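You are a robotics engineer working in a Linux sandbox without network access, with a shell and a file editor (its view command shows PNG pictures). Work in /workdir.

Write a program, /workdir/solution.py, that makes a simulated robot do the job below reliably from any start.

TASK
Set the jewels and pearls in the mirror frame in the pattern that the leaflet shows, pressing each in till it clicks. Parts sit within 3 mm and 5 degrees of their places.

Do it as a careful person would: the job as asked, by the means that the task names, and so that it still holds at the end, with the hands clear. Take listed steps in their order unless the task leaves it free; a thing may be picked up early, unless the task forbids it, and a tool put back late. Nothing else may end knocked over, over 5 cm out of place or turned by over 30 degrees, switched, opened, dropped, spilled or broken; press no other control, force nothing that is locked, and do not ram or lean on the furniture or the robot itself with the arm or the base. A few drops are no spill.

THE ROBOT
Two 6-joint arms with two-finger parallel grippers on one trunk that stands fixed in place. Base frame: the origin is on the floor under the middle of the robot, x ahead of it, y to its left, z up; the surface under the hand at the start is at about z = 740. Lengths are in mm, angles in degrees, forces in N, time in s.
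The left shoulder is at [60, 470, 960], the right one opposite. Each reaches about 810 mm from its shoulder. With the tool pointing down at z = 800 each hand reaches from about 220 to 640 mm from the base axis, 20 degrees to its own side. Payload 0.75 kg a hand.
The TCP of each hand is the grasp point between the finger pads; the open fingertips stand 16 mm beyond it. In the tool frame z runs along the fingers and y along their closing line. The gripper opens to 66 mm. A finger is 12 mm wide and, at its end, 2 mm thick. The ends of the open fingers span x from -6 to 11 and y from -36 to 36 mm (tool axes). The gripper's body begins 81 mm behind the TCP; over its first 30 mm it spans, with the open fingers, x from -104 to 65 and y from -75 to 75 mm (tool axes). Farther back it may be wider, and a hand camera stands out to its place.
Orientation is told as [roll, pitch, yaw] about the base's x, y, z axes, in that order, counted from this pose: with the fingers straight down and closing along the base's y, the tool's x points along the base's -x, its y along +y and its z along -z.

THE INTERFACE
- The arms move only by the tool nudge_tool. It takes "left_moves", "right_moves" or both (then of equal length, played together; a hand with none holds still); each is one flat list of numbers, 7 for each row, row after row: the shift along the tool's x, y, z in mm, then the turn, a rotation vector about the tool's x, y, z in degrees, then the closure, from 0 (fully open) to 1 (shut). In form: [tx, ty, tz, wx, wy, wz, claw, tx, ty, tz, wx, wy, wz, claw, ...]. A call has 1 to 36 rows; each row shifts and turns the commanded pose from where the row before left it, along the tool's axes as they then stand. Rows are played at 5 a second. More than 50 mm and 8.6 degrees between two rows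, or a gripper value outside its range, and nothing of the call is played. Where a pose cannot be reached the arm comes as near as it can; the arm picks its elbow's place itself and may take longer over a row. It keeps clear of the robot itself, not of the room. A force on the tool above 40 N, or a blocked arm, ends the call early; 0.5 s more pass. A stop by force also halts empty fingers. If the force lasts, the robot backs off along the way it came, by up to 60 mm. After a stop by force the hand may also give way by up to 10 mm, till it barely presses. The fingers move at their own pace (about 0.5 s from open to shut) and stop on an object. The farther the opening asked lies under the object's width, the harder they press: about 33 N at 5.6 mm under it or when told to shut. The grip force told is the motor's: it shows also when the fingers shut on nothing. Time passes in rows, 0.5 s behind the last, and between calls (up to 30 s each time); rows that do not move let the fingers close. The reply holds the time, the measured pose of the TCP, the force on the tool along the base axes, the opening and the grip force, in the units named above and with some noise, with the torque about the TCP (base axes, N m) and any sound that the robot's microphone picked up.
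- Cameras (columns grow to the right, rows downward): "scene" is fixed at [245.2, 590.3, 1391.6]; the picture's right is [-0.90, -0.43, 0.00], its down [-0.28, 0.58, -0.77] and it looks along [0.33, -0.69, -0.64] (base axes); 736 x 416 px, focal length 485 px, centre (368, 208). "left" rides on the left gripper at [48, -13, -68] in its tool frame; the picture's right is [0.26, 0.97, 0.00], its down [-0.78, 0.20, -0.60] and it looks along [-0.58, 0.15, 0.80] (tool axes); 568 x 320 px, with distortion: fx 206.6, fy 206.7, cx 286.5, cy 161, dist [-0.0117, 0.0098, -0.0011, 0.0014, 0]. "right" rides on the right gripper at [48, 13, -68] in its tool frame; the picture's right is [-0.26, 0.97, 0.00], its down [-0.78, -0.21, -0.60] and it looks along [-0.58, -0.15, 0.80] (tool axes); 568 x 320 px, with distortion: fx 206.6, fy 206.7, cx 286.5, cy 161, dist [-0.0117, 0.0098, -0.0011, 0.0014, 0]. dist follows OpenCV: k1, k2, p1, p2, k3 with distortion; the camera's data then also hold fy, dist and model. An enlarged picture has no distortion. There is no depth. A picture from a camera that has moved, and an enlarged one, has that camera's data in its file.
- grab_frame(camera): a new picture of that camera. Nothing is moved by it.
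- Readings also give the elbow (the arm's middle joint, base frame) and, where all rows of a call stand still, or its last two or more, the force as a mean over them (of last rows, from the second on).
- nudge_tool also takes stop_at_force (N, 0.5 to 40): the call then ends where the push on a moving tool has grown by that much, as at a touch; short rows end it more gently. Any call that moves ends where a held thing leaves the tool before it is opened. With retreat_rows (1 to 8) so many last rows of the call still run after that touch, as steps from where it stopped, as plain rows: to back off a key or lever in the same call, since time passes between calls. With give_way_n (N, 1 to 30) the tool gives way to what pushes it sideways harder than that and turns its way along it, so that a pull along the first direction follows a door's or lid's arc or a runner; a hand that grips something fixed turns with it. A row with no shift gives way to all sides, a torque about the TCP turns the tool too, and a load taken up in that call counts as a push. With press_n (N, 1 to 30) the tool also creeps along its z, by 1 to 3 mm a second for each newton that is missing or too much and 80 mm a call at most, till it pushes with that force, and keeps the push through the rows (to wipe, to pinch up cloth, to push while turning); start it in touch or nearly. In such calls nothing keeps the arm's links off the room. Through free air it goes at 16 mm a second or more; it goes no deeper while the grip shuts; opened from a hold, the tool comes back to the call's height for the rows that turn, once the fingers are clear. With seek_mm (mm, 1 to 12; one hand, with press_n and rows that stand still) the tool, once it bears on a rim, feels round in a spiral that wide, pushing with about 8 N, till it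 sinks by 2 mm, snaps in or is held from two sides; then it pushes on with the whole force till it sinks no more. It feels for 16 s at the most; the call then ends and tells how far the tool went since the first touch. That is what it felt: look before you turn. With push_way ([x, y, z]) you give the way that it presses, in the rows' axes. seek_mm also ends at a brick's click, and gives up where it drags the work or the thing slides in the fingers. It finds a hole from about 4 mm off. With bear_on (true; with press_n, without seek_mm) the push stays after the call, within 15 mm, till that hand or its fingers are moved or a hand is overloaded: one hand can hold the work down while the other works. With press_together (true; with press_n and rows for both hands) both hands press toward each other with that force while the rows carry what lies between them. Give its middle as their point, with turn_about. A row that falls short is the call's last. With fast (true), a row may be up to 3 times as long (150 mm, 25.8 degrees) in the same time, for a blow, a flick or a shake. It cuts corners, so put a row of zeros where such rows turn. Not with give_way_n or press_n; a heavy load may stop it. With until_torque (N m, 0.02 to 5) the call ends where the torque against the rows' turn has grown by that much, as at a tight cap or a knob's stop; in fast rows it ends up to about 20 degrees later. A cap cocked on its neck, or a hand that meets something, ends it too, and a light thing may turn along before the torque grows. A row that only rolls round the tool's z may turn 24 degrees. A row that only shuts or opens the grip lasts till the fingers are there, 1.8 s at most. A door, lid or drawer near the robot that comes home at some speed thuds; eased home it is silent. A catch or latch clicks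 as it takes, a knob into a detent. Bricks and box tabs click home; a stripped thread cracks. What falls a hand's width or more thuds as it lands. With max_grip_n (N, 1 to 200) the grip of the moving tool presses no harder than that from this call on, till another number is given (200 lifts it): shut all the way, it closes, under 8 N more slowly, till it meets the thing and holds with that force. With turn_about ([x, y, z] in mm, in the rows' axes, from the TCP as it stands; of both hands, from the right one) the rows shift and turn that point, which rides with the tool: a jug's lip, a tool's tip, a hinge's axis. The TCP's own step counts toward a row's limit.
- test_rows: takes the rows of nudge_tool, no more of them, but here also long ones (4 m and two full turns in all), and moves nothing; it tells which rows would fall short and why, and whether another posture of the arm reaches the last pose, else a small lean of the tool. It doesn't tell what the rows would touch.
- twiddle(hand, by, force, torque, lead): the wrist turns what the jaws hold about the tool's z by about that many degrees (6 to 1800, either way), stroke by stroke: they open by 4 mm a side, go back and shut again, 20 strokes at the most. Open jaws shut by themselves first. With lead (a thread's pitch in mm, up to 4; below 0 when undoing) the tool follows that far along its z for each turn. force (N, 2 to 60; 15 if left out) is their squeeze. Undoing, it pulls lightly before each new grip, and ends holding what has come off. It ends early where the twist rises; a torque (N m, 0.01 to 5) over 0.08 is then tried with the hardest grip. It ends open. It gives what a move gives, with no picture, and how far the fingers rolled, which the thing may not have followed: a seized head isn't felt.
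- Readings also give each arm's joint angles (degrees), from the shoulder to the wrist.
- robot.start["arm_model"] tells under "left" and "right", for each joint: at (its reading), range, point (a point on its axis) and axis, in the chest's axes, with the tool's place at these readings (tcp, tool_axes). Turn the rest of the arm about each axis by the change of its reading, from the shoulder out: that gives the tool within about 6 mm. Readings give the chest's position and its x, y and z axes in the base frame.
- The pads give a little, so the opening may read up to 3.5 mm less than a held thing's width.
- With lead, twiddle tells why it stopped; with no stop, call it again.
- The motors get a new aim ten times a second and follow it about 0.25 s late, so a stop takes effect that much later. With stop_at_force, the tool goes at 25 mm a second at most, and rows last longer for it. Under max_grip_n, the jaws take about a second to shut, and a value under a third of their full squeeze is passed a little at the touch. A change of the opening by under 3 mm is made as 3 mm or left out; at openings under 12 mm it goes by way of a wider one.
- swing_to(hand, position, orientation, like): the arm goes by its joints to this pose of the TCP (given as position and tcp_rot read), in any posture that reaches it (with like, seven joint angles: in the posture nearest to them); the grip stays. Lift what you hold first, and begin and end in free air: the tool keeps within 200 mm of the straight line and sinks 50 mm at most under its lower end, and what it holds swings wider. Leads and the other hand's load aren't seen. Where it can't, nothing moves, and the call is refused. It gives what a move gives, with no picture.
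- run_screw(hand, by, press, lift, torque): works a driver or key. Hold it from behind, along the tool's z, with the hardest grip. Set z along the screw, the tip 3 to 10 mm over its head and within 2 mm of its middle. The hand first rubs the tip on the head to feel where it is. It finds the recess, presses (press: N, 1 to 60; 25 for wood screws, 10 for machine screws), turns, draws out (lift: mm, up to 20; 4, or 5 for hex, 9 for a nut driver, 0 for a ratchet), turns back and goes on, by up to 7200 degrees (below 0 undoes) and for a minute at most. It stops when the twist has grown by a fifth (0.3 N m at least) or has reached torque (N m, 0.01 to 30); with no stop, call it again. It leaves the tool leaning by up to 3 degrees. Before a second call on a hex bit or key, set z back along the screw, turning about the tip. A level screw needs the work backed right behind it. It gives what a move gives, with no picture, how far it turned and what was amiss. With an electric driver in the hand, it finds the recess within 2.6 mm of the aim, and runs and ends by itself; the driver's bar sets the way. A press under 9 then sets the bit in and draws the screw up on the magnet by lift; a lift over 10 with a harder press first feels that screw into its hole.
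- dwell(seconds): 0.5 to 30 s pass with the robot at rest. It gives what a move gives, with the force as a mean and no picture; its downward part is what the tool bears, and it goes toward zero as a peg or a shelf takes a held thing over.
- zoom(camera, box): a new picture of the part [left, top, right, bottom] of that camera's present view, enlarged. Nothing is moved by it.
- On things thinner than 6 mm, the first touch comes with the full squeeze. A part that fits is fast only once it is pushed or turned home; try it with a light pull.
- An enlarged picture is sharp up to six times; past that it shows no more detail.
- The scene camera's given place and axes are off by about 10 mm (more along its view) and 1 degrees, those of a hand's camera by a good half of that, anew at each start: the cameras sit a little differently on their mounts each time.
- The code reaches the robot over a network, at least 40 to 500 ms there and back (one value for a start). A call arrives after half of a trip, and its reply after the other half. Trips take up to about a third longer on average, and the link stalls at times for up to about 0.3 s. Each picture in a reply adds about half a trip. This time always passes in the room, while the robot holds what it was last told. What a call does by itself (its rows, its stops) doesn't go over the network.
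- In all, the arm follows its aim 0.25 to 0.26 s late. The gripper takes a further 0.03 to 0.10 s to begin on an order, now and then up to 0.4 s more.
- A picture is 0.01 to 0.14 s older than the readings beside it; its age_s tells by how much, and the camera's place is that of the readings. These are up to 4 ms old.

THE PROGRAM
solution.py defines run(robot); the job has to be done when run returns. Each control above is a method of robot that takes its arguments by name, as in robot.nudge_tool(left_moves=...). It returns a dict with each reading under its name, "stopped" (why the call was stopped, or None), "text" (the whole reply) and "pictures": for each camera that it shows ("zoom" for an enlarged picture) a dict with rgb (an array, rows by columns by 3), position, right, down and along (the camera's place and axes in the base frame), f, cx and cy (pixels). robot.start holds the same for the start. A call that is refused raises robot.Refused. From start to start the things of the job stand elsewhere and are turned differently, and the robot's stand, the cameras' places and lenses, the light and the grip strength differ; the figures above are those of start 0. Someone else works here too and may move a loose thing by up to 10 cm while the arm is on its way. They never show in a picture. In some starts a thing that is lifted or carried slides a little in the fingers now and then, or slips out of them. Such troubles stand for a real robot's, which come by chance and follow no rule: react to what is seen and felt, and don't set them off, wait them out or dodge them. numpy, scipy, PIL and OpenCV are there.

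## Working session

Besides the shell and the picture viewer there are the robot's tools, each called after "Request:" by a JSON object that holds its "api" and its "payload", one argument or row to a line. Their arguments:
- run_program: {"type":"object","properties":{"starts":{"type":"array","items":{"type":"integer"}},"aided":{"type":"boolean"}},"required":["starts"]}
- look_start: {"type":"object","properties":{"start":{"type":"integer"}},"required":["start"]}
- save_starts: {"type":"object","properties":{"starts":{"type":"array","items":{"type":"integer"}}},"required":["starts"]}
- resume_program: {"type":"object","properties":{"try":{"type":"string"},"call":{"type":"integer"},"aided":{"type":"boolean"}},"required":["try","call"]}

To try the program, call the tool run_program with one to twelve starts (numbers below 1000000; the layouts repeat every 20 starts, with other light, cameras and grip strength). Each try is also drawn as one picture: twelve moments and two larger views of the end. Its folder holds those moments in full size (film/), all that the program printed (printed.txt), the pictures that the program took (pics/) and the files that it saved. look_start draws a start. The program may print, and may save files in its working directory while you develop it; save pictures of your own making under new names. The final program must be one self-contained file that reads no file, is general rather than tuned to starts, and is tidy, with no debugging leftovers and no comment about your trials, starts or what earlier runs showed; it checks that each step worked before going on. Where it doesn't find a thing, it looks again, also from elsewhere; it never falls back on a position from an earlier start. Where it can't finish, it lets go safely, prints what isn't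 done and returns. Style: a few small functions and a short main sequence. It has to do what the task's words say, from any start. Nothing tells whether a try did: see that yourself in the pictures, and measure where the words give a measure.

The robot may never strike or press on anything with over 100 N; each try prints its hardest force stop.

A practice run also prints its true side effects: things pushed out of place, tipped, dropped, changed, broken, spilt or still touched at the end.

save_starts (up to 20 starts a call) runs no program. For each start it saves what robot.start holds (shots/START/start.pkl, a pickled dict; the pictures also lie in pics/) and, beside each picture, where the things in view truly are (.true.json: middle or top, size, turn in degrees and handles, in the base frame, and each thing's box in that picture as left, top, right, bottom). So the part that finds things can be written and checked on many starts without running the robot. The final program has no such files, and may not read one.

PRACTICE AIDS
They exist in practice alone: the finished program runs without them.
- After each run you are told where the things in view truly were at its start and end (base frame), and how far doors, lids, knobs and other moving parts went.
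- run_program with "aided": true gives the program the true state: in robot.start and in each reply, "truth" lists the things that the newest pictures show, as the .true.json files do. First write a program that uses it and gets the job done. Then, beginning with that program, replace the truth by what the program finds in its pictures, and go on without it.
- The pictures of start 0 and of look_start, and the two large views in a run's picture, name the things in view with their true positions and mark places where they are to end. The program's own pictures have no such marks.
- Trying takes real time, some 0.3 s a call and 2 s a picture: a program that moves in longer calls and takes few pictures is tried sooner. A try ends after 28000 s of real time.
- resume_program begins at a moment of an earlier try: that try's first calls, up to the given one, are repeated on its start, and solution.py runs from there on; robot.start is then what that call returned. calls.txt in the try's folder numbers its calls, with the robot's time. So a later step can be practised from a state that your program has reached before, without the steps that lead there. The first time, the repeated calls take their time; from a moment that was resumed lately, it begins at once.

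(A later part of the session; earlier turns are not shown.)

```bash
cd /workdir; cat dev/p2.py
```

```text
# ---------------------------------------------------------------- an arm

def tool_pose(tip, azimuth, tilt):
    """The tool with its fingertips at a point, leaning out by tilt toward the azimuth."""
    R = turn(UP * azimuth) @ turn([0, -tilt, 0]) @ DOWN
    return pose(R, np.asarray(tip, float) - R @ TIP)


def pinch_pose(base, azimuth, tilt, height=GRIP_HEIGHT):
    """The tool with the ends of its fingers centred on the axis of a pose, this high along it."""
    back = (5 - 3.5 * min(1, tilt / 20)) * np.cos(np.radians(tilt))
    local = azimuth - heading(base[:, 0])
    return base @ tool_pose(turn(UP * local) @ [-back, 0, height], local, tilt)


class Belief:
    """A Kalman filter for the frame's place and yaw, and for each arm's offsets from its readings."""

    def __init__(self):
        self.x, self.P = np.zeros(34), spread(20, 20, 6, 3, *OFFSETS, *OFFSETS)

    @property
    def frame(self):
        return upright(self.x[:3], self.x[3])

    def place_frame(self, T):
        self.x[[0, 1, 3]] = T[0, 3], T[1, 3], heading(T[:, 0])

    def doubt_frame(self, mm, degrees):
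        self.P[:4, :4] += spread(mm, mm, 0, degrees)

    def learn(self, H, surprise, noise):
        gain = self.P @ H.T @ inv(H @ self.P @ H.T + noise)
        self.x, self.P = self.x + gain @ surprise, self.P - gain @ H @ self.P
        self.P[4:, 4:] += 0.001 * spread(*OFFSETS, *OFFSETS)


class Arm:
    """One arm with its hand camera. Goals are true poses; the soft joints' lag is made up for."""

    def __init__(self, robot, side, belief):
        self.robot, self.side, self.belief = robot, side, belief
        self.sign, self.slot = (1, slice(4, 19)) if side == "left" else (-1, slice(19, 34))
        model, self.joints = robot.start["arm_model"][side], [0, 1, 3, 4, 5, 6]
        self.home = np.array(model["at"])[self.joints]
        self.pivots = np.array(model["point"])[self.joints] + robot.start["chest position"]
        self.axes = unit(np.array(model["axis"])[self.joints])
        self.shoulder, elbow, wrist = self.pivots[[1, 2, 4]]
        self.upper, self.fore = norm(elbow - self.shoulder), norm(wrist - elbow)
        self.hand = norm(np.add(model["tcp"], robot.start["chest position"]) - wrist)
        self.lowest = np.degrees(np.arcsin(unit(elbow - self.shoulder)[2])) + self.home[1] - model["range"][1][1]
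        self.snaps, self.opening = 0, 66.0
        self.update(robot.start)
        self.command, self.camera = self.read, robot.start["pictures"][side]
        self.mount = inv(self.read) @ camera_pose(self.camera)

    def update(self, reply):
        rotation = Rotation.from_euler("xyz", reply[f"{self.side}_tcp_rot"], degrees=True).as_matrix()
        self.read = pose(rotation @ DOWN, reply[f"{self.side}_position"])
        self.angles = np.array(reply[f"{self.side}_joint angles"])[self.joints]
        self.width, self.load = reply[f"{self.side}_grip_width"], reply[f"{self.side}_force"][2]

    def chain(self, angles):
        """How the tool has moved from its home, and the steps that a degree of each joint gives."""
        T, pivots, axes = np.eye(4), [], []
        for pivot, axis, angle in zip(self.pivots, self.axes, angles - self.home):
            pivots.append(apply(T, pivot))
            axes.append(T[:3, :3] @ axis)
            T = T @ stepped(np.eye(4), np.r_[0, 0, 0, axis * angle], pivot)
        return T, np.hstack([np.radians(np.cross(axes, apply(self.read, TIP) - pivots)), axes]).T

    def predict(self):
        """The tool's true pose, its change with each offset, and the play that no offset explains.

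        The offsets: one for each joint, a sag of the three pitching joints, a shift and a turn.
        """
        x, (T, J) = self.belief.x[self.slot], self.chain(self.angles)
        bend = np.eye(6, 9)
        bend[[1, 2, 4], [6, 7, 8]] = J[2, [1, 2, 4]] / [10, 6, 2]
        true = self.chain(self.angles + bend @ x[:9])[0] @ inv(T) @ self.read
        true = stepped(true, np.r_[x[9:12], true[:3, :3] @ x[12:]], apply(true, TIP))
        H = np.hstack([J @ bend, np.eye(6)])
        H[3:, 12:] = true[:3, :3]
        return true, H, J @ spread(0.1, 0.1, 0.1, 0.3, 0.3, 0.3) @ J.T + spread(0.4, 0.4, 0.4, 0.2, 0.2, 0.2)

    @property
    def true(self):
        return self.predict()[0]

    @property
    def tip(self):
        return apply(self.true, TIP)

    @property
    def holding(self):
        return self.opening == 0 and self.width > 12

    def strain(self, T):
        """0 for an easy pose; it grows near the end of the reach and where the wrist gets straight."""
        wrist = apply(T, -self.hand * UP) - self.shoulder
        reach = norm(wrist)
        if reach > self.upper + self.fore - 10:
            return np.inf
        rise = np.arcsin(wrist[2] / reach) + np.arccos(
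            (self.upper ** 2 + reach ** 2 - self.fore ** 2) / (2 * self.upper * reach))
        forearm = unit(wrist - self.upper * (np.cos(rise) * unit(wrist * [1, 1, 0]) + np.sin(rise) * UP))
        spare, bend = np.degrees(rise) - self.lowest, np.degrees(np.arccos(forearm @ T[:3, 2]))
        if spare < 5 or bend < 16 or T[2, 2] > forearm[2] * (forearm @ T[:3, 2]) - 0.03:
            return np.inf
        return 2 * max(0, 8 - spare) + 0.5 * max(0, 30 - bend)

    def play(self, path, rest=0):
        """Moves the command through (pose, mm a row) pairs; True if nothing stopped the arm."""
        rows, claw = [], 1 - self.opening / 66
        for goal, pace in path:
            step = difference(goal, self.command, (0, 0, 0))
            count = int(np.ceil(max(1, norm(step[:3]) / pace, norm(step[3:]) / 7)))
            for _ in range(count):
                R = self.command[:3, :3]
                rows.append([*(step[:3] / count) @ R, *(step[3:] / count) @ R, claw])
                self.command = stepped(self.command, step / count, self.command[:3, 3])
        rows += [[0, 0, 0, 0, 0, 0, claw]] * rest
        for first in range(0, len(rows), 36):
            reply = self.robot.nudge_tool(**{f"{self.side}_moves": np.ravel(rows[first:first + 36]).tolist()})
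            self.update(reply)
            self.snaps += "snap" in reply["text"]
            trace(self, reply)  #D
            if reply["stopped"] or "out of reach" in reply["text"]:
                self.command = self.read
                return False
        return True

    def toward(self, T):
        """The command that takes the tool to T if the lag stays as it is."""
        return stepped(self.command, difference(T, self.true, TIP), apply(self.command, TIP))

    def grip(self, opening):
        self.opening = opening
        self.play([], rest=3)

    def rise(self, z):
        for _ in range(4):
            if self.tip[2] < z:
                self.play([(shifted(self.command, (z + 10 - self.tip[2]) * UP), 14)])

    def travel(self, T, height, pace=35):
        """Goes up to the height, across to over T, and stays there."""
        self.rise(height)
        above = shifted(T, max(0, height + 6 - apply(T, TIP)[2]) * UP)
        for _ in range(3):
            held = self.holding
            if self.play([(self.toward(above), pace)]) or held != self.holding:
                return
        raise Stuck(f"the {self.side} arm can't get to {apply(T, TIP).round()}")

    def settle(self, T, tolerance, tries=3):
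        """Comes down on T from the same side each time, so that the joints' friction repeats."""
        out = unit((T[:3, 3] - self.shoulder) * [1, 1, 0])
        for attempt in range(tries):
            step = difference(T, self.true, TIP)
            goal = stepped(self.command, step * (1 if attempt < 2 else 0.7), apply(self.command, TIP))
            start = stepped(goal, np.r_[22 * UP - 5 * out + 4 * np.cross(UP, out), goal[:3, :3] @ [1, 0, 1]],
                            apply(goal, TIP))
            if not self.play([(start, 25), (shifted(goal, 8 * UP), 8), (goal, 4)], rest=1):
                return
            miss = difference(T, self.true, TIP)
            if norm(miss[:2]) < tolerance and abs(miss[2]) < 3 and norm(miss[3:]) < 1.5:
                return

    def lower(self, z):
        for _ in range(4):
            if self.tip[2] > z + 0.5:
                self.play([(shifted(self.command, 0.9 * (z - self.tip[2]) * UP), 3)])

    def touch(self, z):
        """Goes down till the tool bears on something near height z; gives the command at which it first did."""
        command, top = self.command, self.tip[2]
        for down in np.arange(2.5, top - z + 10, 2.5):
            if not self.play([(shifted(command, -down * UP), 2.5)]):
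                return self.command
            if down - (top - self.tip[2]) > (3 if self.tip[2] < z + 2.5 else 6):
                break
        return shifted(command, (self.tip[2] - top) * UP)

    def loaded(self, T, force, way=-UP):
        """The command for a tool that came down on T to go on along way and to exert this force.

        Each joint is asked for its share of the force, and for its friction where it turns back.
        """
        home, J = self.chain(self.angles)
        before, after = (np.sign(np.linalg.solve(J, np.r_[v, 0, 0, 0])) for v in (-UP, way))
        extra = np.degrees(force @ J[:3]) / STIFFNESS + FRICTION * (after - before)
        return self.chain(self.angles + extra)[0] @ inv(home) @ T

    def press(self, z, force):
        """Touches and pushes harder and harder till a snap is heard, then eases off; True on a snap."""
        snaps, base = self.snaps, self.touch(z)
        top, load, push = self.tip[2], self.load, 4
        while self.snaps == snaps and self.load - load < force - 4 and push < 1.4 * force:
            push += 7 if push < 15 else 4
            if not self.play([(self.loaded(shifted(base, min(0, self.tip[2] - top) * UP), -push * UP), 6)], rest=2):
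                return self.snaps > snaps
        self.play([(shifted(base, (self.tip[2] - top + 1) * UP), 12)])
        return self.snaps > snaps

    def shove(self, base, shift, down):
        """Moves the fingertips sideways with just the force it takes, bearing down with the given one."""
        start, moved, force = self.tip, np.zeros(3), down
        for _ in range(30):
            rest = shift - moved
            if rest @ unit(shift) < 2.5 or force > 20:
                break
            way = unit(rest)
            goal = shifted(base, moved + min(norm(rest), 7) * way)
            if not self.play([(self.loaded(goal, force * way - down * UP, way), 8)]):
                return (self.tip - start) * [1, 1, 0]
            before, moved = moved, (self.tip - start) * [1, 1, 0]
            force += 1.5 * (norm(moved - before) < 3)
        self.play([(shifted(base, moved), 10)])
        return moved

    def look(self, centre=None, radius=None):
        """A picture of the whole view, or of the surroundings of a point, with the fingers masked."""
        true, size = self.true, np.array(self.camera["rgb"].shape[1::-1])
        middle, half = size / 2, size[1] / 2
        if centre is not None:
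            middle = View(self.camera, true @ self.mount).project(centre)
            half = self.camera["f"] * radius / max(apply(inv(true @ self.mount), centre)[2], 30)
        view = View(zoom(self.robot, self.side, middle, half), true @ self.mount)
        view.tool = true  #D
        for sign in (-1, 1):
            view.hide(apply(true, finger_shape(sign, self.width, range(0, 80, 6))))
            view.hide(apply(true, finger_shape(sign, self.width, range(46, 80, 6), 0.42)))
        return view

    def park(self, x=265, height=TABLE + 85):
        self.travel(tool_pose((x, self.sign * 330, height), -self.sign * 40, 0), height - 10)

    def calibrate(self):
        """Measures where the camera truly sits on the hand."""
        self.opening = 66.0
        for x, height in ((265, 80), (290, 75), (240, 100), (320, 120)):
            self.park(x, TABLE + height)
            view = self.look(apply(self.true, (2, 0, TIP[2])), 30)
            view.free[:], view.T, view.eye = 1, self.mount, self.mount[:3, 3]
            mount = find_mount(view, self.width)
            if mount is not None and norm(mount[:3, 3] - self.mount[:3, 3]) < 20:
                self.mount = mount
                note("mount", mount[:3, 3])  #D
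                return
        raise Stuck(f"the {self.side} camera doesn't make out its fingertips")


def zoom(robot, camera, middle, half):
    """An enlarged picture round a place (column, row), half high to each side."""
    size = np.array(robot.start["pictures"][camera]["rgb"].shape[1::-1])
    half = size / 2 * np.clip(2 * half / size[1], 1 / 6, 1)
    middle = np.clip(middle, half, size - half)
    box = np.round([*(middle - half), *(middle + half)]).astype(int).tolist()
    return robot.zoom(camera=camera, box=box)["pictures"]["zoom"]


# ---------------------------------------------------------------- the job

class Job:
    def __init__(self, robot):
        self.robot, self.belief = robot, Belief()
        self.arms = [Arm(robot, side, self.belief) for side in ("left", "right")]
        self.active, self.scene_error, self.misses = None, np.zeros(3), []
        self.pattern, self.loose, self.filled, self.snapped = {}, [], set(), set()
        self.belief.x[2] = TABLE + RIM_HEIGHT + 7

    @property
    def ground(self):
        return self.belief.x[2] - RIM_HEIGHT

    @property
    def safe(self):
        return self.belief.x[2] + CARRY_HEIGHT

    def socket_pose(self, socket, frame=None):
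        return (self.belief.frame if frame is None else frame) @ upright((*np.multiply(socket, PITCH), 0))

    def set_jewels(self):
        return [Jewel(self.pattern[s], shifted(self.socket_pose(s), -SEAT_DEPTH * UP)) for s in self.filled]

    def use(self, arm):
        """Gets the other arm out of the way."""
        if self.active not in (None, arm):
            self.active.park()
        self.active = arm

    # ---- looking

    def scene(self, centre=None, radius=None):
        """The scene camera's picture, or an enlarged part of it round a point."""
        T = shifted(camera_pose(self.robot.start["pictures"]["scene"]), self.scene_error)
        if centre is None:
            return View(self.robot.grab_frame(camera="scene")["pictures"]["scene"], T)
        whole = View(self.robot.start["pictures"]["scene"], T)
        return View(zoom(self.robot, "scene", whole.project(centre), whole.f * radius / norm(centre - whole.eye)), T)

    def lookouts(self, spots=(None,)):
        """Wide views of the work: the scene camera's of these spots, then each hand's from high up."""
        self.use(None)
        for spot in spots:
            yield self.scene(spot, 210)
        for (x, y, azimuth, tilt), arm in itertools.product(((540, 230, -15, 0), (500, 90, -25, 10)), self.arms):
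            self.use(arm)
            arm.opening = 66.0
            arm.travel(tool_pose((x, arm.sign * y, TABLE + 170), arm.sign * azimuth, tilt), self.safe)
            yield arm.look()

    def read_leaflet(self):
        for view in self.lookouts():
< truncated lines 318-383 >
...0] + pair[1]):
            T = tool_pose(self.belief.x[:3] - (back + more) * way + height * UP, heading(way), tilt)
            if arm.strain(T) < 2:
                return arm.travel(T, self.safe)
        raise Stuck("the frame is out of reach")

    def see_jewel(self, arm, jewel, cov, yaws=(0,), view=None):
        """The jewel as the hand's camera finds it near the given pose, or None."""
        view = view or arm.look(apply(jewel.pose, 9 * UP), 22 + 2.5 * np.sqrt(cov[0, 0]))
        found = fit_jewel(view, jewel.kind, jewel.pose, cov, yaws)
        note("   jewel", found.pose[:3, 3], found.step, found.support, "in hand", (inv(arm.true) @ found.pose)[:3, 3], picture(view, None, [(jewel.kind, found.pose)]), truth(self.robot, jewel.kind, arm, False))  #D
        return Jewel(jewel.kind, found.pose) if found.support > 0.24 else None

    def spot(self, view):
        """Brings the list of loose jewels up to date with what a view shows."""
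        found = [Jewel(kind, upright(place, self.belief.x[3])) for kind, place in find_jewels(view, self.ground)
                 if view.shows(place) and abs(apply(inv(self.belief.frame), place)[:2]).max() > HALF_FRAME]
        self.loose = found + [j for j in self.loose
                              if not view.shows(j.pose[:3, 3]) and all(gap(j.pose, f.pose) > 30 for f in found)]
        note("   spot", len(self.loose), [(j.kind[:2], *j.pose[:2, 3].round().astype(int).tolist()) for j in found], picture(view, None))  #D

    def survey(self, kind=None):
        """Lists the loose jewels, looking from more places till those that are needed are seen."""
        needed = Counter(k for s, k in self.pattern.items() if s not in self.filled and kind in (None, k))
        self.loose, spots = [], [np.array([530, y, self.ground]) for y in (0, 250, -250)]
        for count, view in enumerate(self.lookouts(spots), 1):
            self.spot(view)
            if count >= len(spots) and not needed - Counter(j.kind for j in self.loose if not self.doubted(j)):
                return

    def doubted(self, jewel):
        """How often a jewel has been tried for in vain at this place."""
        return sum(j.kind == jewel.kind and gap(j.pose, jewel.pose) < 20 for j in self.misses)

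    # ---- planning

    def stances(self, arm, base, kind, opening, others):
        """For each tilt, the best way to pinch a jewel that stands at base, clear of the others."""
        radial, yaw = heading(base[:3, 3] - arm.shoulder), heading(base[:, 0])
        if kind == "purple":
            azimuths = radial + (yaw - radial) % 90 - np.array([0, 90])
        else:
            azimuths = radial + np.array([0, -15, 15, -30, 30, -45, 45])
        hand = np.vstack([finger_shape(s, opening, (0, 8, 16, 24)) for s in (-1, 1)]
                         + [[[66, y - arm.sign * 13, -55] for y in (-22, 0, 22)]])
        tops = np.array([j.pose[:3, 3] + 21 * UP for j in others if norm(j.pose[:2, 3] - base[:2, 3]) > 15]
                        + [self.socket_pose(s)[:3, 3] - 3 * UP for s in SOCKETS])

        def rate(azimuth, tilt):
            T = pinch_pose(base, azimuth, tilt)
            offsets = apply(T, hand)[:, None] - tops
            room = np.maximum(norm(offsets[..., :2], axis=-1) - 13, offsets[..., 2]).min()
            strain = max(arm.strain(T), arm.strain(shifted(T, 45 * UP)))
            return Stance(strain + 0.06 * abs(azimuth - radial) + 3 * max(0, 4 - room), azimuth, tilt)

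        return [min(rate(azimuth, tilt) for azimuth in azimuths) for tilt in TILTS]

    def carry_plan(self, arm, jewel, goal):
        """The cost and the two stances, of equal tilt, to take the jewel and to set it on the goal."""
        others = self.loose + self.set_jewels()
        pairs = zip(self.stances(arm, jewel.pose, jewel.kind, WIDE, others),
                    self.stances(arm, goal, jewel.kind, LOOSE, others))
        return min((a.cost + b.cost + a.tilt + a.tilt ** 2 / 30, a, b) for a, b in pairs)

    def next_move(self, kind):
        """The arm, jewel and socket to do next, from the cheapest pairing of all of this kind."""
        jewels = [j for j in self.loose if j.kind == kind]
        sockets = [s for s in SOCKETS if self.pattern[s] == kind and s not in self.filled]
        costs = np.array([[[min(self.carry_plan(arm, j, self.socket_pose(s))[0], 500) + 100 * self.doubted(j)
                            for arm in self.arms] for s in sockets] for j in jewels])
        moves = [(self.arms[costs[j, s].argmin()], jewels[j], sockets[s], costs[j, s].min())
                 for j, s in zip(*linear_sum_assignment(costs.min(2)))]
        return min(moves, key=lambda move: (move[3] >= 500, move[0] is not self.active, -move[3]))

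    # ---- handling

    def approach(self, arm, jewel, goal):
        """Takes the open hand near the jewel and finds it there: the jewel as it stands now, or None."""
        T = pinch_pose(jewel.pose, *self.carry_plan(arm, jewel, goal)[1][1:])
        arm.opening = WIDE
        arm.travel(shifted(T, (self.safe + 6 - apply(T, TIP)[2]) / T[2, 2] * T[:3, 2]), self.safe)
        self.spot(arm.look())
        near = [j for j in self.loose if j.kind == jewel.kind and gap(j.pose, jewel.pose) < 35]
        jewel = min(near, key=lambda j: gap(j.pose, jewel.pose), default=jewel)
        self.loose = [j for j in self.loose if j is not jewel]
        return self.see_jewel(arm, jewel, spread(4, 4, 2, 0.7, 0.7, 8), YAWS[jewel.kind])

    def take(self, arm, jewel, goal):
        """Picks the jewel up, to be set on the goal: its pose in the hand and the stance there, or None."""
        jewel = self.approach(arm, jewel, goal)
        if jewel is None:
            return None
        cost, stance, setting = self.carry_plan(arm, jewel, goal)
        note("take", jewel.kind, cost, stance, setting)  #D
        if cost == np.inf:
            return None
        arm.settle(pinch_pose(jewel.pose, *stance[1:], GRIP_HEIGHT + 14), 4, tries=1)
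        for attempt in range(5):
            jewel = self.see_jewel(arm, jewel, spread(2, 2, 1.5, 0.7, 0.7, 2))
            if jewel is None:
                return None
            T = pinch_pose(jewel.pose, *stance[1:])
            miss = difference(T, arm.true, TIP)
            note("   miss", miss)  #D
            if norm(miss[:2]) < 1.6 + 0.3 * attempt and abs(miss[2]) < 0.9 + 0.2 * attempt:
                break
            arm.settle(shifted(T, 3.5 * UP), 1.2)
            arm.lower(apply(T, TIP)[2])
        arm.grip(0)
        if not arm.holding:
            return None
        jewel = self.see_jewel(arm, jewel, spread(1.5, 1.5, 1, 0.7, 0.7, 6)) or jewel
        return inv(arm.true) @ jewel.pose, setting

    def setting_pose(self, kind, held, goal, azimuth):
        """The tool's pose that stands the held jewel on the goal, with the tool near the azimuth."""
        spin = azimuth - heading((goal @ inv(held))[:, 1]) + 90
        spin = 90 * round(spin / 90) if kind == "purple" else spin
        return goal @ upright((0, 0, 0), spin) @ inv(held)

    def aim(self, arm, kind, held, socket, azimuth):
        """Brings the held jewel just over its socket; gives its pose in the hand, or None if it is lost."""
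        frame = self.belief.frame
        for attempt in range(7):
            T = self.setting_pose(kind, held, self.socket_pose(socket, frame), azimuth)
            arm.settle(shifted(T, (12 if attempt == 0 else 5) * UP), *((4, 1) if attempt == 0 else (0.8, 3)))
            if not arm.holding:
                return None
            view = arm.look(apply(arm.true @ held, 5 * UP), 36)
            jewel = self.see_jewel(arm, Jewel(kind, arm.true @ held), spread(1, 1, 1, 1, 1, 2), view=view)
            if jewel is not None:
                held = inv(arm.true) @ jewel.pose
            view = arm.look() if attempt == 0 else view
            view.hide(apply(arm.true @ held, SHAPES[kind] * 1.05))
            frame = self.see_frame(arm, view)
            if frame is None:
                view = arm.look()
                view.hide(apply(arm.true @ held, SHAPES[kind] * 1.05))
                self.belief.doubt_frame(3, 1)
                frame = self.see_frame(arm, view)
            if frame is None:
                self.sight_frame(arm)
                frame = self.belief.frame
                arm.travel(T, self.safe)
                continue
            miss = (inv(self.socket_pose(socket, frame)) @ arm.true @ held)
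            note("   foot", miss[:3, 3], np.degrees(miss[:2, 2]), heading(miss[:, 0]) % 90, "grip height", apply(inv(held), TIP))  #D
            if attempt and norm(miss[:2, 3]) < 0.7 + 0.1 * attempt and miss[2, 3] < 9:
                break
        return held

    def set_jewel(self, arm, jewel, socket):
        """Takes one jewel to its socket and presses it in; False if it got lost on the way."""
        self.use(arm)
        note("=====", arm.side, jewel.kind, jewel.pose[:2, 3], socket)  #D
        taken = self.take(arm, jewel, self.socket_pose(socket))
        if taken is None:
            self.misses.append(jewel)
            return False
        held, stance = taken
        arm.travel(self.setting_pose(jewel.kind, held, self.socket_pose(socket), stance.azimuth), self.safe, 25)
        snapped = False
        for _ in range(2):
            held = self.aim(arm, jewel.kind, held, socket, stance.azimuth) if arm.holding else None
            if held is None:
                return False
            snapped = arm.press(self.belief.x[2] - 2 + apply(inv(held), TIP)[2], 28)
            self.belief.doubt_frame(1.5, 0.6)
            note("   pressed", snapped, truth(self.robot, jewel.kind, arm))  #D
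            if snapped:
                break
        arm.grip(LOOSE)
        self.filled.add(socket)
        arm.rise(self.safe)
        if snapped or self.press_home(arm, socket, stance):
            self.snapped.add(socket)
        note("RESULT", socket, snapped, socket in self.snapped, truth(self.robot, jewel.kind, arm))  #D
        return True

    def press_home(self, arm, socket, stance):
        """Presses a jewel that sits in its socket with the shut fingertips; True on a snap."""
        top = SHAPES[self.pattern[socket]][:, 2].max()
        for _ in range(3):
            arm.opening = LOOSE
            arm.travel(pinch_pose(self.socket_pose(socket), *stance[1:], top), self.safe)
            arm.settle(pinch_pose(self.socket_pose(socket), *stance[1:], top + 8), 4, tries=1)
            frame = self.see_frame(arm, arm.look())
            T = pinch_pose(self.socket_pose(socket, frame), *stance[1:], top + 3)
            arm.opening = 0
            arm.settle(T, 1.2)
            snapped = arm.press(apply(T, TIP)[2] - 5, 30)
            note("   pressed home", snapped, picture(arm.look(arm.tip, 40), None))  #D
            self.belief.doubt_frame(1.5, 0.6)
            arm.rise(self.safe)
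            if snapped:
                return True
        return False

    def set_all(self, kind):
        wanted = {s for s in SOCKETS if self.pattern[s] == kind}
        for _ in range(len(wanted) + 5):
            if wanted <= self.filled:
                return
            if not any(j.kind == kind and not self.doubted(j) for j in self.loose):
                self.survey(kind)
            if not any(j.kind == kind for j in self.loose):
                return
            arm, jewel, socket, cost = self.next_move(kind)
            if cost >= 500:
                return
            if not self.set_jewel(arm, jewel, socket):
                arm.grip(WIDE)
                note("LOST", truth(self.robot, None, arm))  #D

    def nearest_arm(self, point):
        return min(self.arms, key=lambda arm: norm(point - arm.shoulder))

    def draw_frame_near(self):
        """Hooks the shut fingers into an empty socket and slides the frame to the work spot."""
        for attempt in range(5):
            shift = np.r_[WORK_SPOT - self.belief.x[:2], 0]
            note("===== draw", shift, self.belief.x[:4])  #D
            if shift[0] > -6 and abs(shift[1]) < 25:
                return
            socket = max((s for s in SOCKETS if 0 in s), key=lambda s: self.socket_pose(s)[:3, 3] @ shift)
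            arm = self.nearest_arm(self.socket_pose(socket)[:3, 3])
            self.use(arm)
            stance = min(self.stances(arm, self.socket_pose(socket), "pearl", 0, self.loose),
                         key=lambda s: s.cost + s.tilt)
            arm.opening = LOOSE
            arm.travel(pinch_pose(self.socket_pose(socket), *stance[1:]), self.safe)
            hook = self.socket_pose(socket, self.see_frame(arm, arm.look()))
            arm.opening = 0
            arm.settle(pinch_pose(hook, *stance[1:], 5), 3)
            base = arm.touch(hook[2, 3] - SEAT_DEPTH)
            moved = arm.shove(base, shift + 7 * unit(shift), 3 + attempt)
            self.belief.x[:2] += (moved - 7 * unit(shift))[:2]
            self.belief.doubt_frame(6, 3)
            arm.rise(self.safe)
            arm.opening = LOOSE
            self.sight_frame(arm)

    def push_frame_back(self, home):
        """Pushes the frame to its first place, with both fingers on the edge that faces away from it."""
        for _ in range(3):
            shift = (home[:3, 3] - self.belief.x[:3]) * [1, 1, 0]
            note("===== back", shift, self.belief.x[:4])  #D
            if norm(shift) < 15:
                return
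            azimuth = self.belief.x[3] + 90 * round((heading(shift) - self.belief.x[3]) / 90)
            inward = turn(UP * azimuth)[:, 0]
            start = self.belief.x[:3] - (HALF_FRAME + 12) * inward - 7 * UP
            arm = self.active or self.nearest_arm(start)
            tilts = [t for t in TILTS[4:] if arm.strain(tool_pose(start + shift + 12 * inward, azimuth, t)) < 3]
            if not tilts:
                return
            self.use(arm)
            arm.opening = 66.0
            arm.travel(tool_pose(start, azimuth, tilts[0]), self.safe)
            arm.settle(tool_pose(start + 5 * UP, azimuth, tilts[0]), 4)
            arm.lower(start[2])
            self.belief.x[:2] += (arm.shove(arm.command, shift + 2 * inward, 0) - 2 * inward)[:2]
            self.belief.doubt_frame(6, 3)
            arm.play([(shifted(arm.command, -10 * inward), 10)])
            self.sight_frame(arm)


def run(robot):
    job = Job(robot)
    try:
        for arm in job.arms:
            arm.calibrate()
        job.read_leaflet()
        job.locate_frame()
        rough = job.belief.frame
        for arm in job.arms:
            job.sight_frame(arm)
        home = job.belief.frame
        job.scene_error = (home - rough)[:3, 3] * [1, 1, 0]
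        job.draw_frame_near()
        job.survey()
        for kind in STEPS:
            job.set_all(kind)
        job.push_frame_back(home)
    except Stuck as reason:
        print("Stopped:", reason)
    job.use(None)
    note("END", sorted(set(SOCKETS) - job.snapped), job.belief.x[:4], truth(robot, None, None), picture(job.scene(job.belief.x[:3], 150), None))  #D
```

```bash
cd /workdir; sed -n 312,390p dev/p2.py; cat dev/dbg.py; cat dev/build.sh; cat dev/sum.py; cat dev/off.py; ls runs | tail -30
```

```text
            arm.opening = 66.0
            arm.travel(tool_pose((x, arm.sign * y, TABLE + 170), arm.sign * azimuth, tilt), self.safe)
            yield arm.look()

    def read_leaflet(self):
        for view in self.lookouts():
            for spot in colourful_spots(view):
                pattern = read_pattern(View(zoom(self.robot, self.active.side if self.active else "scene", spot, 65)))
                if pattern:
                    self.pattern = pattern
                    note("pattern", [pattern[s] for s in SOCKETS])  #D
                    return
        raise Stuck("the leaflet's pattern can't be read")

    def locate_frame(self):
        for view in self.lookouts():
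            frame = find_frame(view, self.belief.x[2] - SEAT_DEPTH)
            if frame is not None:
                self.belief.place_frame(frame)
                self.belief.doubt_frame(8, 3)
                return
        raise Stuck("the frame can't be found")

    def see_frame(self, arm, view, guess=None):
        """Fits the rims in a hand's view and learns from it: the frame as it lies by the hand, or None."""
        true, sensitivity, play = arm.predict()
        tip, frame, H = apply(true, TIP), self.belief.frame, np.zeros((6, 34))
        H[:3, :3], H[:, arm.slot] = np.eye(3), -sensitivity
        H[:, 3] = np.r_[np.radians(np.cross(UP, tip - frame[:3, 3])), UP]
        for jewel in self.set_jewels():
            view.hide(apply(jewel.pose, SHAPES[jewel.kind] * [1.04, 1.04, 1] + SEAT_DEPTH / 3 * UP))
        cov = H @ self.belief.P @ H.T + play
        if guess is None:
            found = fit_frame(view, frame, tip, 2 * cov + spread(1.5, 1.5, 1, 0.4, 0.4, 0.4))
        else:
            found = fit_frame(view, guess, tip, spread(6, 6, 6, 3, 3, 3))
        surprise = difference(found.pose, frame, apply(inv(frame), tip))
        note("   frame", surprise, found.support, picture(view, found.pose))  #D
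        if found.support < 0.39:
            return None
        noise = inv(found.information + 1e-3 * np.eye(6))
        if surprise @ inv(cov + noise) @ surprise > 25:
            self.belief.doubt_frame(norm(surprise[:2]) / 2, abs(surprise[5]) / 2)
        self.belief.learn(H, surprise, play + noise)
        return arm.true @ inv(true) @ found.pose

    def sight_frame(self, arm):
        """Finds the frame afresh with a hand's camera, from above and then from close by."""
        self.use(arm)
        for attempt, (back, height) in enumerate(((50, 110), (10, 90), (80, 140), (30, 120), (0, 130))):
            if attempt == 3:
                self.locate_frame()
                self.use(arm)
            self.visit(arm, back, height)
            view = arm.look()
            if self.see_frame(arm, view) is None:
                self.belief.doubt_frame(5, 2)
                guess = find_frame(view, self.belief.x[2] - SEAT_DEPTH)
                if guess is None:
                    continue
                quarters = round((self.belief.x[3] - heading(guess[:, 0])) / 90)
                if self.see_frame(arm, view, guess @ upright(SEAT_DEPTH * UP, 90 * quarters)) is None:
                    continue
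            self.visit(arm, 40 - 10 * attempt, 35)
            if self.see_frame(arm, arm.look()) is not None:
                return
        raise Stuck("the hand's camera doesn't make out the frame")

    def visit(self, arm, back, height):
        """Takes the hand over the frame, on the line from its middle to the shoulder."""
        way = unit((self.belief.x[:3] - arm.shoulder) * [1, 1, 0])
        for tilt, more in sorted(itertools.product(TILTS, (0, 30, 60, 90)), key=lambda pair: pair[0] + pair[1]):
            T = tool_pose(self.belief.x[:3] - (back + more) * way + height * UP, heading(way), tilt)
            if arm.strain(T) < 2:
                return arm.travel(T, self.safe)
        raise Stuck("the frame is out of reach")

    def see_jewel(self, arm, jewel, cov, yaws=(0,), view=None):
        """The jewel as the hand's camera finds it near the given pose, or None."""


import pickle as _pk, traceback as _tb, sys as _sys
np.set_printoptions(precision=1, suppress=True, linewidth=250, legacy='1.25')
_OUT = open("out.txt", "w"); _LOG = []; _N = [0]; _T = [0.]; _LAST = [None]
def _fmt(x):
    if isinstance(x, Stance): return '(%.0f az%.0f t%d)' % x
    return '%.2f' % x if isinstance(x, (float, np.floating)) else str(x)
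def note(*a): _OUT.write(" ".join(_fmt(x) for x in a) + "\n"); _OUT.flush()
def trace(arm, r):
    fr = _sys._getframe(2); tag = fr.f_code.co_name; _T[0] = r['time']
    extra = [l for l in r['text'].split('\n') if not l.startswith(('left_', 'right_', 'time', 'chest', 'left joints', 'right joints', 'stops so far'))]
    _LOG.append(dict(side=arm.side, cmd=arm.command, r={k: v for k, v in r.items() if k not in ('pictures', 'truth')}, tag=tag, true=arm.true))
    note('.' + tag, arm.side[0], '%.0f' % r['time'], 'tip', arm.tip, 'lag', difference(arm.read, arm.command, TIP), 'F', np.array(r[arm.side + '_force']), 'w', arm.width, *extra)
def picture(v, F, jew=()):
    im = (v.raw * (0.7 + 0.3 * v.free[..., None])).astype(np.uint8)
    pts = [(u, (255, 0, 0)) for o in (-1, 1) for u in v.project(apply(F, RIMS[0] + o * RIMS[1]))] if F is not None else []
    for k, T in jew: pts += [(u, (0, 255, 0)) for u in v.project(outline(v, apply(T, SHAPES[k]))[0])]
    for u, c in pts:
        u = np.round(u).astype(int)
        if 0 <= u[0] < im.shape[1] and 0 <= u[1] < im.shape[0]: im[u[1], u[0]] = c
    _N[0] += 1; cv2.imwrite('d%03d.jpg' % _N[0], np.ascontiguousarray(im[..., ::-1]), [1, 92, cv2.IMWRITE_JPEG_SAMPLING_FACTOR, cv2.IMWRITE_JPEG_SAMPLING_FACTOR_444])
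    return 'd%03d' % _N[0]
def truth(robot, kind, arm, fresh=True):
    if 'truth' not in robot.start: return ''
    if not fresh: r = _LAST[0]
    elif kind is None: r = robot.grab_frame(camera='scene')
    else: r = robot.grab_frame(camera=arm.side)
    T = r.get('truth') or []
    T = T['things'] if isinstance(T, dict) and 'things' in T else T
    if kind is not None: T = sorted([t for t in T if kind in t['name']], key=lambda t: norm(np.array(t['centre'][:2]) - arm.tip[:2]))[:1]
    return ' '.join('%s(%d,%d,%d y%d t%s)' % (t['name'].split()[1][:4], *t['centre'], t['yaw'], t.get('tilt')) for t in T)
class _Robot:
    def __init__(s, r): s._r = r
    def __getattr__(s, k): return getattr(s._r, k)
    def zoom(s, **a): _LAST[0] = s._r.zoom(**a); return _LAST[0]
_fj, _ff = fit_jewel, fit_frame
def _keep(fn, name):
    def wrapped(view, *a):
        out = fn(view, *a)
        _FITS.append(dict(name=name, n=_N[0] + 1, png=cv2.imencode('.png', view.raw)[1], f=view.f, centre=view.centre, T=view.T, free=np.packbits(view.free > .5), args=a, out=tuple(out), tool=getattr(view, 'tool', None), truth=_LAST[0].get('truth') if _LAST[0] else None))
        return out
    return wrapped
_FITS = []
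fit_jewel, fit_frame, find_jewels = _keep(_fj, 'jewel'), _keep(_ff, 'frame'), _keep(find_jewels, 'spot')
_run = run
def run(robot):
    try: _run(_Robot(robot))
    except Exception: note(_tb.format_exc()); print('CRASH')
    finally:
        _pk.dump(_LOG, open('log.pkl', 'wb'))
        for k in range(0, len(_FITS), 20): _pk.dump(_FITS[k:k + 20], open('fits%02d.pkl' % (k // 20), 'wb'))
#!/bin/bash
cd /workdir
if [ "$1" = final ]; then cat dev/p1.py dev/p2.py | grep -v '#D$' > solution.py; else cat dev/p1.py dev/p2.py dev/dbg.py > solution.py; fi
python3 -m pyflakes solution.py 2>/dev/null; python3 -m py_compile solution.py; wc -l solution.py
import sys,glob,re,numpy as np
for d in sorted(glob.glob(f'/workdir/runs/{sys.argv[1]}_start*'),key=lambda s:int(s.split('start')[1])):
    L=open(d+'/out.txt').read().split('\n'); print('##',d.split('/')[-1]); cur='';t=0;line=[]
    for l in L:
        if l.startswith('.'):
            t=l.split()[2]
            m=re.search(r'(stopped.{0,90}|heard: (?!snap).{0,30}|out of reach)',l)
            if m: line.append(f'[{l.split()[0]}@{t} {m.group(1)[-60:] if "stopped" in m.group(1) else m.group(1)}]')
        elif l.startswith('====='):
            if line: print(' ',' '.join(line)) if (any(x.startswith(('[','F','LOST','H','!')) for x in line[1:]) or 'draw' in line[0] or 'back' in line[0]) else None
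            line=[f'{t}s '+l[6:70]]
        elif l.startswith('   pressed home'): line.append('H'+l.split()[2][0])
        elif l.startswith('   pressed'): line.append(l.split()[1][0]+(' '+' '.join(l.split()[2:]) if 'False' in l else ''))
        elif l.startswith('LOST'): line.append('LOST')
        elif l.startswith('!'): line.append(l[:100])
        elif l.startswith('END'): line.append('! '+l[:l.index(']',l.index(']')+1)+1])
        elif 'Error' in l or 'Stuck' in l: line.append('! '+l[:150])
    print(' ',' '.join(line))
# offline helpers: load code + stored fits
import pickle,sys,numpy as np,os,glob,time
os.chdir('/workdir/tmp')
exec(open('/workdir/dev/p1.py').read()+open('/workdir/dev/p2.py').read())
def note(*a): pass
np.set_printoptions(precision=1,suppress=True,linewidth=200,legacy='1.25')
def fits(folder):
    for f in sorted(glob.glob(f'/workdir/runs/{folder}/fits*.pkl')):
        for e in pickle.load(open(f,'rb')): yield e
def mkview(e):
    rgb=cv2.imdecode(e['png'],1)
    v=View(dict(rgb=rgb,f=e['f'],cx=e['centre'][0]+.5,cy=e['centre'][1]+.5),e['T'])
    v.free=np.unpackbits(e['free'])[:rgb.shape[0]*rgb.shape[1]].reshape(rgb.shape[:2]).astype(np.float32); v.tool=e['tool']
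    return v
def draw(v,F,jew=(),name='a.png'):
    im=(v.raw*(0.7+0.3*v.free[...,None])).astype(np.uint8)
    pts=[(u,(255,0,0)) for o in (-1,1) for u in v.project(apply(F,RIMS[0]+o*RIMS[1]))] if F is not None else []
    for k,T in jew: pts+=[(u,(0,255,0)) for u in v.project(outline(v,apply(T,SHAPES[k]))[0])]
    for u,c in pts:
        u=np.round(u).astype(int)
        if 0<=u[0]<im.shape[1] and 0<=u[1]<im.shape[0]: im[u[1],u[0]]=c
    cv2.imwrite(name,im[...,::-1])
002_start1
003_start0
003_start15
004_start0
005_start0
005_start3
006_start5
007_start0
007_start3
007_start8
008_start0
009_start0
009_start3
009_start8
010_start0
010_start3
011_start1
011_start10
011_start2
011_start4
011_start5
011_start6
011_start7
011_start9
```

```bash
cd /workdir; python3 dev/sum.py 011; ls runs/011_start2 | head -20; grep -n "=====\|spot\|RESULT\|LOST" runs/011_start2/out.txt | cut -c1-260 | sed -n 1,60p
```

```text
## 011_start1
  28s draw [-58.8  18.    0. ] [553.8 -18.  760.3   1.1]
  66s draw [-2.7  5.9  0. ] [497.7  -5.9 760.1  -4.8]
  641s right pink [ 548.1 -307.1] (2, 0) [.travel@665 orce on the tool passed its limit at 40 N (the readings are ] [.press@704 rce on the tool passed its limit at 40 N (the readings are f] F pink(577,-7,770 y-29 t3) [.press@725 rce on the tool passed its limit at 40 N (the readings are f] F pink(575,-9,770 y-30 t1) HT
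  1047s back [58.9 -6.1 -0. ] [494.9 -11.9 761.   -5.8] [.shove@1064 heard: pop]
  1090s back [58.9 -5.2 -0. ] [494.9 -12.8 760.9  -6. ] [.shove@1112 heard: pop]
  1136s back [54.4 -3.5 -0. ] [499.4 -14.6 761.   -5.3] ! END [] [500.2 -14.9 761.   -5.2]
## 011_start2
  26s draw [-59.5   7.9   0. ] [554.5  -7.9 761.5  -1.2]
  57s draw [-1.4  5.3  0. ] [496.4  -5.3 763.4  -0.4]
  720s back [62.4  1.4 -0. ] [492.1  -9.3 763.2   0.6] [.shove@736 heard: pop]
  758s back [55.8  6.2 -0. ] [498.6 -14.1 763.1   3. ]
  789s back [ 5.7 -0.1 -0. ] [548.8  -7.8 763.2   2.4] ! END [(2, -1)] [548.8  -7.8 763.2   2.4]
## 011_start4
  22s draw [-63.6   9.    0. ] [558.6  -9.  768.    0.3]
  54s draw [-3.9  6.   0. ] [498.9  -6.  769.6  -0.9]
  364s left pearl [551.4 280. ] (-2, 0) LOST
  458s left pink [482.4 277.5] (-1, 2) [.press@502 ce on the tool passed its limit at 40 N (the readings are fr] F pink(458,74,771 y-116 t16) F pink(456,77,771 y-116 t14) HT
  818s back [66.1 -1.9  0. ] [492.5  -7.2 767.2  -1.9]
  852s back [65.3 -2.8  0. ] [493.3  -6.2 767.1  -2. ] [.shove@867 heard: pop] [.travel@884  arm was blocked; the commanded pose is now the measured one] [.travel@884 out of reach] [.travel@885 out of reach] [.travel@886 out of reach] [.travel@886 out of reach] [.travel@887 out of reach] !     raise Stuck(f"the {self.side} arm can't get to {apply(T, TIP).round()}") ! <run_path>.Stuck: the left arm can't get to [265. 330. 825.]
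## 011_start5
  27s draw [-60.6   7.4   0. ] [555.6  -7.4 762.7   0.1]
  58s draw [-54.5  10.    0. ] [549.5 -10.  762.8   1.2]
  93s draw [-3.   3.4  0. ] [498.   -3.4 763.6  -2.1]
  214s left purple [478.9 223.3] (-2, 2) LOST
  501s left pearl [547.6 277.9] (0, 2) [.press@548 heard: pop] T
  929s back [63.4 -2.  -0. ] [492.2  -5.4 763.   -3.5] [.travel@956 out of reach]
  973s back [64.4 -1.2 -0. ] [491.2  -6.2 763.5  -3. ]
  1014s back [64.3 -1.9 -0. ] [491.3  -5.5 763.6  -3.3] [.shove@1033 heard: pop] ! END [] [491.9  -5.3 763.9  -3.4]
## 011_start6
  24s draw [-61.   11.4   0. ] [556.  -11.4 764.1   2.2]
  58s draw [1.5 2.5 0. ] [493.5  -2.5 763.9  -1.9]
  382s left pearl [552. 281.] (-2, 0) F pear(412,2,771 y-126 t6) F pear(411,2,771 y-126 t6) HT
  826s back [67.7 -6.9  0. ] [488.3  -4.5 763.5  -2.4]
  863s back [65.9 -5.   0. ] [490.1  -6.4 763.6  -1.9] [.shove@881 heard: pop]
  903s back [63.4 -4.2  0. ] [492.6  -7.2 763.6  -1.5] ! END [] [494.2  -8.2 763.7  -1.2]
## 011_start7
  25s draw [-60.8   7.2   0. ] [555.8  -7.2 762.7   1.5]
  52s draw [-56.3   7.6   0. ] [551.3  -7.6 762.6   0.8]
  86s draw [-2.7  2.4  0. ] [497.7  -2.4 762.3  -1.1]
  155s left purple [618.3 221. ] (2, 2) [.press@210 ce on the tool passed its limit at 40 N (the readings are fr] F purp(575,73,771 y-90 t5) [.press@233 ce on the tool passed its limit at 40 N (the readings are fr] F purp(574,74,771 y-88 t5) [.press@259 ce on the tool passed its limit at 40 N (the readings are fr] HF HF HT
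  447s left pearl [614.8 289.4] (-2, 0) [.press@544 ce on the tool passed its limit at 40 N (the readings are fr] F pear(414,-6,773 y-128 t16) [.press@571 ce on the tool passed its limit at 41 N (the readings are fr] F pear(411,-5,773 y-128 t16) HT
  592s left pearl [545.6 282.3] (0, 2) F pear(492,76,771 y-116 t5) F pear(492,76,771 y-116 t8) HT
  1093s right blue [ 557.4 -244.8] (-2, -1) LOST
  1100s right blue [542.2 -97.7] (-2, -1) LOST
  1171s back [64.5 -9.7  0. ] [491.3   2.5 762.4   0.4] [.shove@1190 heard: pop]
  1213s back [57.2 -5.4  0. ] [498.6  -1.9 762.5   1.7]
  1255s back [52.3 -4.7 -0. ] [503.5  -2.5 762.8   2. ] ! END [] [521.7  -6.5 762.9   2.1]
## 011_start9
  25s draw [-68.8  15.2   0. ] [563.8 -15.2 760.5   0.2]
  55s draw [-4.5  4.3  0. ] [499.5  -4.3 760.2  -3.5]
  299s left pearl [564.2 280.3] (0, 2) F pear(494,78,772 y-116 t12) F pear(492,79,772 y-116 t13) HT
  724s back [ 68.6 -10.7  -0. ] [495.2  -4.4 761.   -3.1] [.shove@740 heard: pop]
  760s back [ 66.7 -10.   -0. ] [497.2  -5.2 761.3  -3.1]
  796s back [65.1 -9.5 -0. ] [498.8  -5.6 761.5  -3.2] [.travel@817 out of reach] ! END [] [499.1  -5.3 761.8  -3.1]
## 011_start10
  27s draw [-54.5   4.5   0. ] [549.5  -4.5 763.4  -0.4]
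  55s draw [-46.7   5.9   0. ] [541.7  -5.9 764.4   1.1]
  87s draw [-5.8  2.3  0. ] [500.8  -2.3 765.3  -0.5]
  93s left purple [550.  152.3] (-2, -2) [.travel@112 out of reach] T
  562s right pink [ 542.  -275.9] (2, 0) [.press@618 heard: pop] T
  622s right pink [ 551.2 -299.4] (-1, -2) LOST
  824s back [56.4 -3.1 -0. ] [493.1  -1.5 764.6   2.2]
  862s back [54.3 -2.4 -0. ] [495.2  -2.1 765.1   2.4] [.shove@879 heard: pop]
  900s back [51.9 -2.4 -0. ] [497.6  -2.2 765.7   2.6] ! END [] [497.6  -2.  766.4   2.7]
calls.txt
d001.jpg
d002.jpg
d003.jpg
d004.jpg
d005.jpg
d006.jpg
d007.jpg
d008.jpg
d009.jpg
d010.jpg
d011.jpg
d012.jpg
d013.jpg
d014.jpg
d015.jpg
d016.jpg
d017.jpg
d018.jpg
d019.jpg
23:===== draw [-59.5   7.9   0. ] [554.5  -7.9 761.5  -1.2]
52:===== draw [-1.4  5.3  0. ] [496.4  -5.3 763.4  -0.4]
55:   spot 10 [('pu', 551, 155), ('pu', 617, 215), ('pe', 551, 214), ('pe', 618, -239), ('pe', 618, 154), ('pi', 487, -297), ('bl', 485, 154), ('bl', 490, -234), ('bl', 552, -236), ('bl', 552, -177)] d010
56:   spot 14 [('pu', 485, 215), ('pu', 551, 155), ('pu', 617, 215), ('pe', 551, 275), ('pe', 552, 214), ('pe', 617, 275), ('pe', 618, 154), ('pi', 485, 276), ('bl', 485, 154)] d011
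57:   spot 16 [('pu', 619, -298), ('pe', 619, -239), ('pi', 487, -297), ('pi', 553, -297), ('bl', 490, -234), ('bl', 552, -236), ('bl', 552, -177)] d012
58:===== left purple [551.3 154.8] (-2, -2)
60:   spot 14 [('pu', 623, 213)] d013
98:RESULT (-2, -2) True True purp(417,-86,769 y179 t0)
99:===== left purple [622.9 213. ] (2, 2)
101:   spot 14 [('pu', 618, 216), ('pe', 619, 154), ('pe', 621, 282)] d022
169:RESULT (2, 2) True True purp(573,76,769 y-89 t0)
170:===== left purple [485.4 214.9] (-2, 2)
172:   spot 13 [('pu', 489, 214), ('pe', 556, 215), ('pe', 624, 279), ('pi', 488, 274), ('bl', 489, 153)] d042
212:RESULT (-2, 2) True True purp(413,73,769 y-179 t0)
215:===== right purple [ 618.5 -298.1] (2, -2)
217:   spot 12 [('pu', 613, -299), ('pe', 615, -236)] d052
263:RESULT (2, -2) True True purp(575,-84,769 y-90 t0)
264:===== right pearl [ 614.7 -235.7] (0, -2)
266:   spot 11 [('pe', 614, -237)] d063
321:RESULT (0, -2) True True pear(495,-85,770 y-71 t0)
324:===== left pearl [619.4 153.7] (2, 1)
326:   spot 10 [('pe', 616, 152)] d077
363:RESULT (2, 1) True True pear(573,36,770 y-101 t0)
364:===== left pearl [624.3 278.7] (-2, 0)
366:   spot 9 [('pe', 615, 273)] d086
416:RESULT (-2, 0) True True pear(414,-6,770 y-127 t0)
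417:===== left pearl [556.1 215.5] (0, 2)
419:   spot 9 [('pe', 550, 212), ('pe', 550, 274)] d097
466:RESULT (0, 2) True True pear(493,75,770 y-120 t0)
467:===== left pink [487.9 273.6] (-1, 2)
469:   spot 8 [('pe', 553, 273), ('pi', 485, 272)] d108
505:RESULT (-1, 2) True True pink(453,74,769 y-117 t0)
508:===== right pink [ 553.  -297.5] (2, 0)
510:   spot 7 [('pi', 546, -298)] d117
550:RESULT (2, 0) True True pink(573,-5,769 y-25 t0)
551:===== right pink [ 487.3 -297.3] (-1, -2)
553:   spot 6 [('pi', 482, -297)] d126
590:RESULT (-1, -2) True True pink(454,-86,769 y-68 t0)
591:===== right blue [ 551.8 -176.8] (-2, 1)
593:   spot 5 [('bl', 547, -237), ('bl', 547, -178)] d135
636:RESULT (-2, 1) True True blue(413,34,769 y-66 t0)
637:===== right blue [ 489.9 -234.4] (1, -2)
639:   spot 4 [('bl', 481, -239)] d146
683:RESULT (1, -2) True True blue(534,-85,769 y-80 t0)
684:===== right blue [ 546.9 -237.3] (-2, -1)
686:   spot 3 [('bl', 547, -239)] d157
723:RESULT (-2, -1) True True blue(414,-46,769 y-65 t0)
726:===== left blue [489.  152.7] (1, 2)
728:   spot 2 [('pe', 553, 276), ('bl', 483, 151)] d166
770:RESULT (1, 2) True True blue(533,75,769 y-92 t0)
771:===== back [62.4  1.4 -0. ] [492.1  -9.3 763.2   0.6]
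807:===== back [55.8  6.2 -0. ] [498.6 -14.1 763.1   3. ]
836:===== back [ 5.7 -0.1 -0. ] [548.8  -7.8 763.2   2.4]
```

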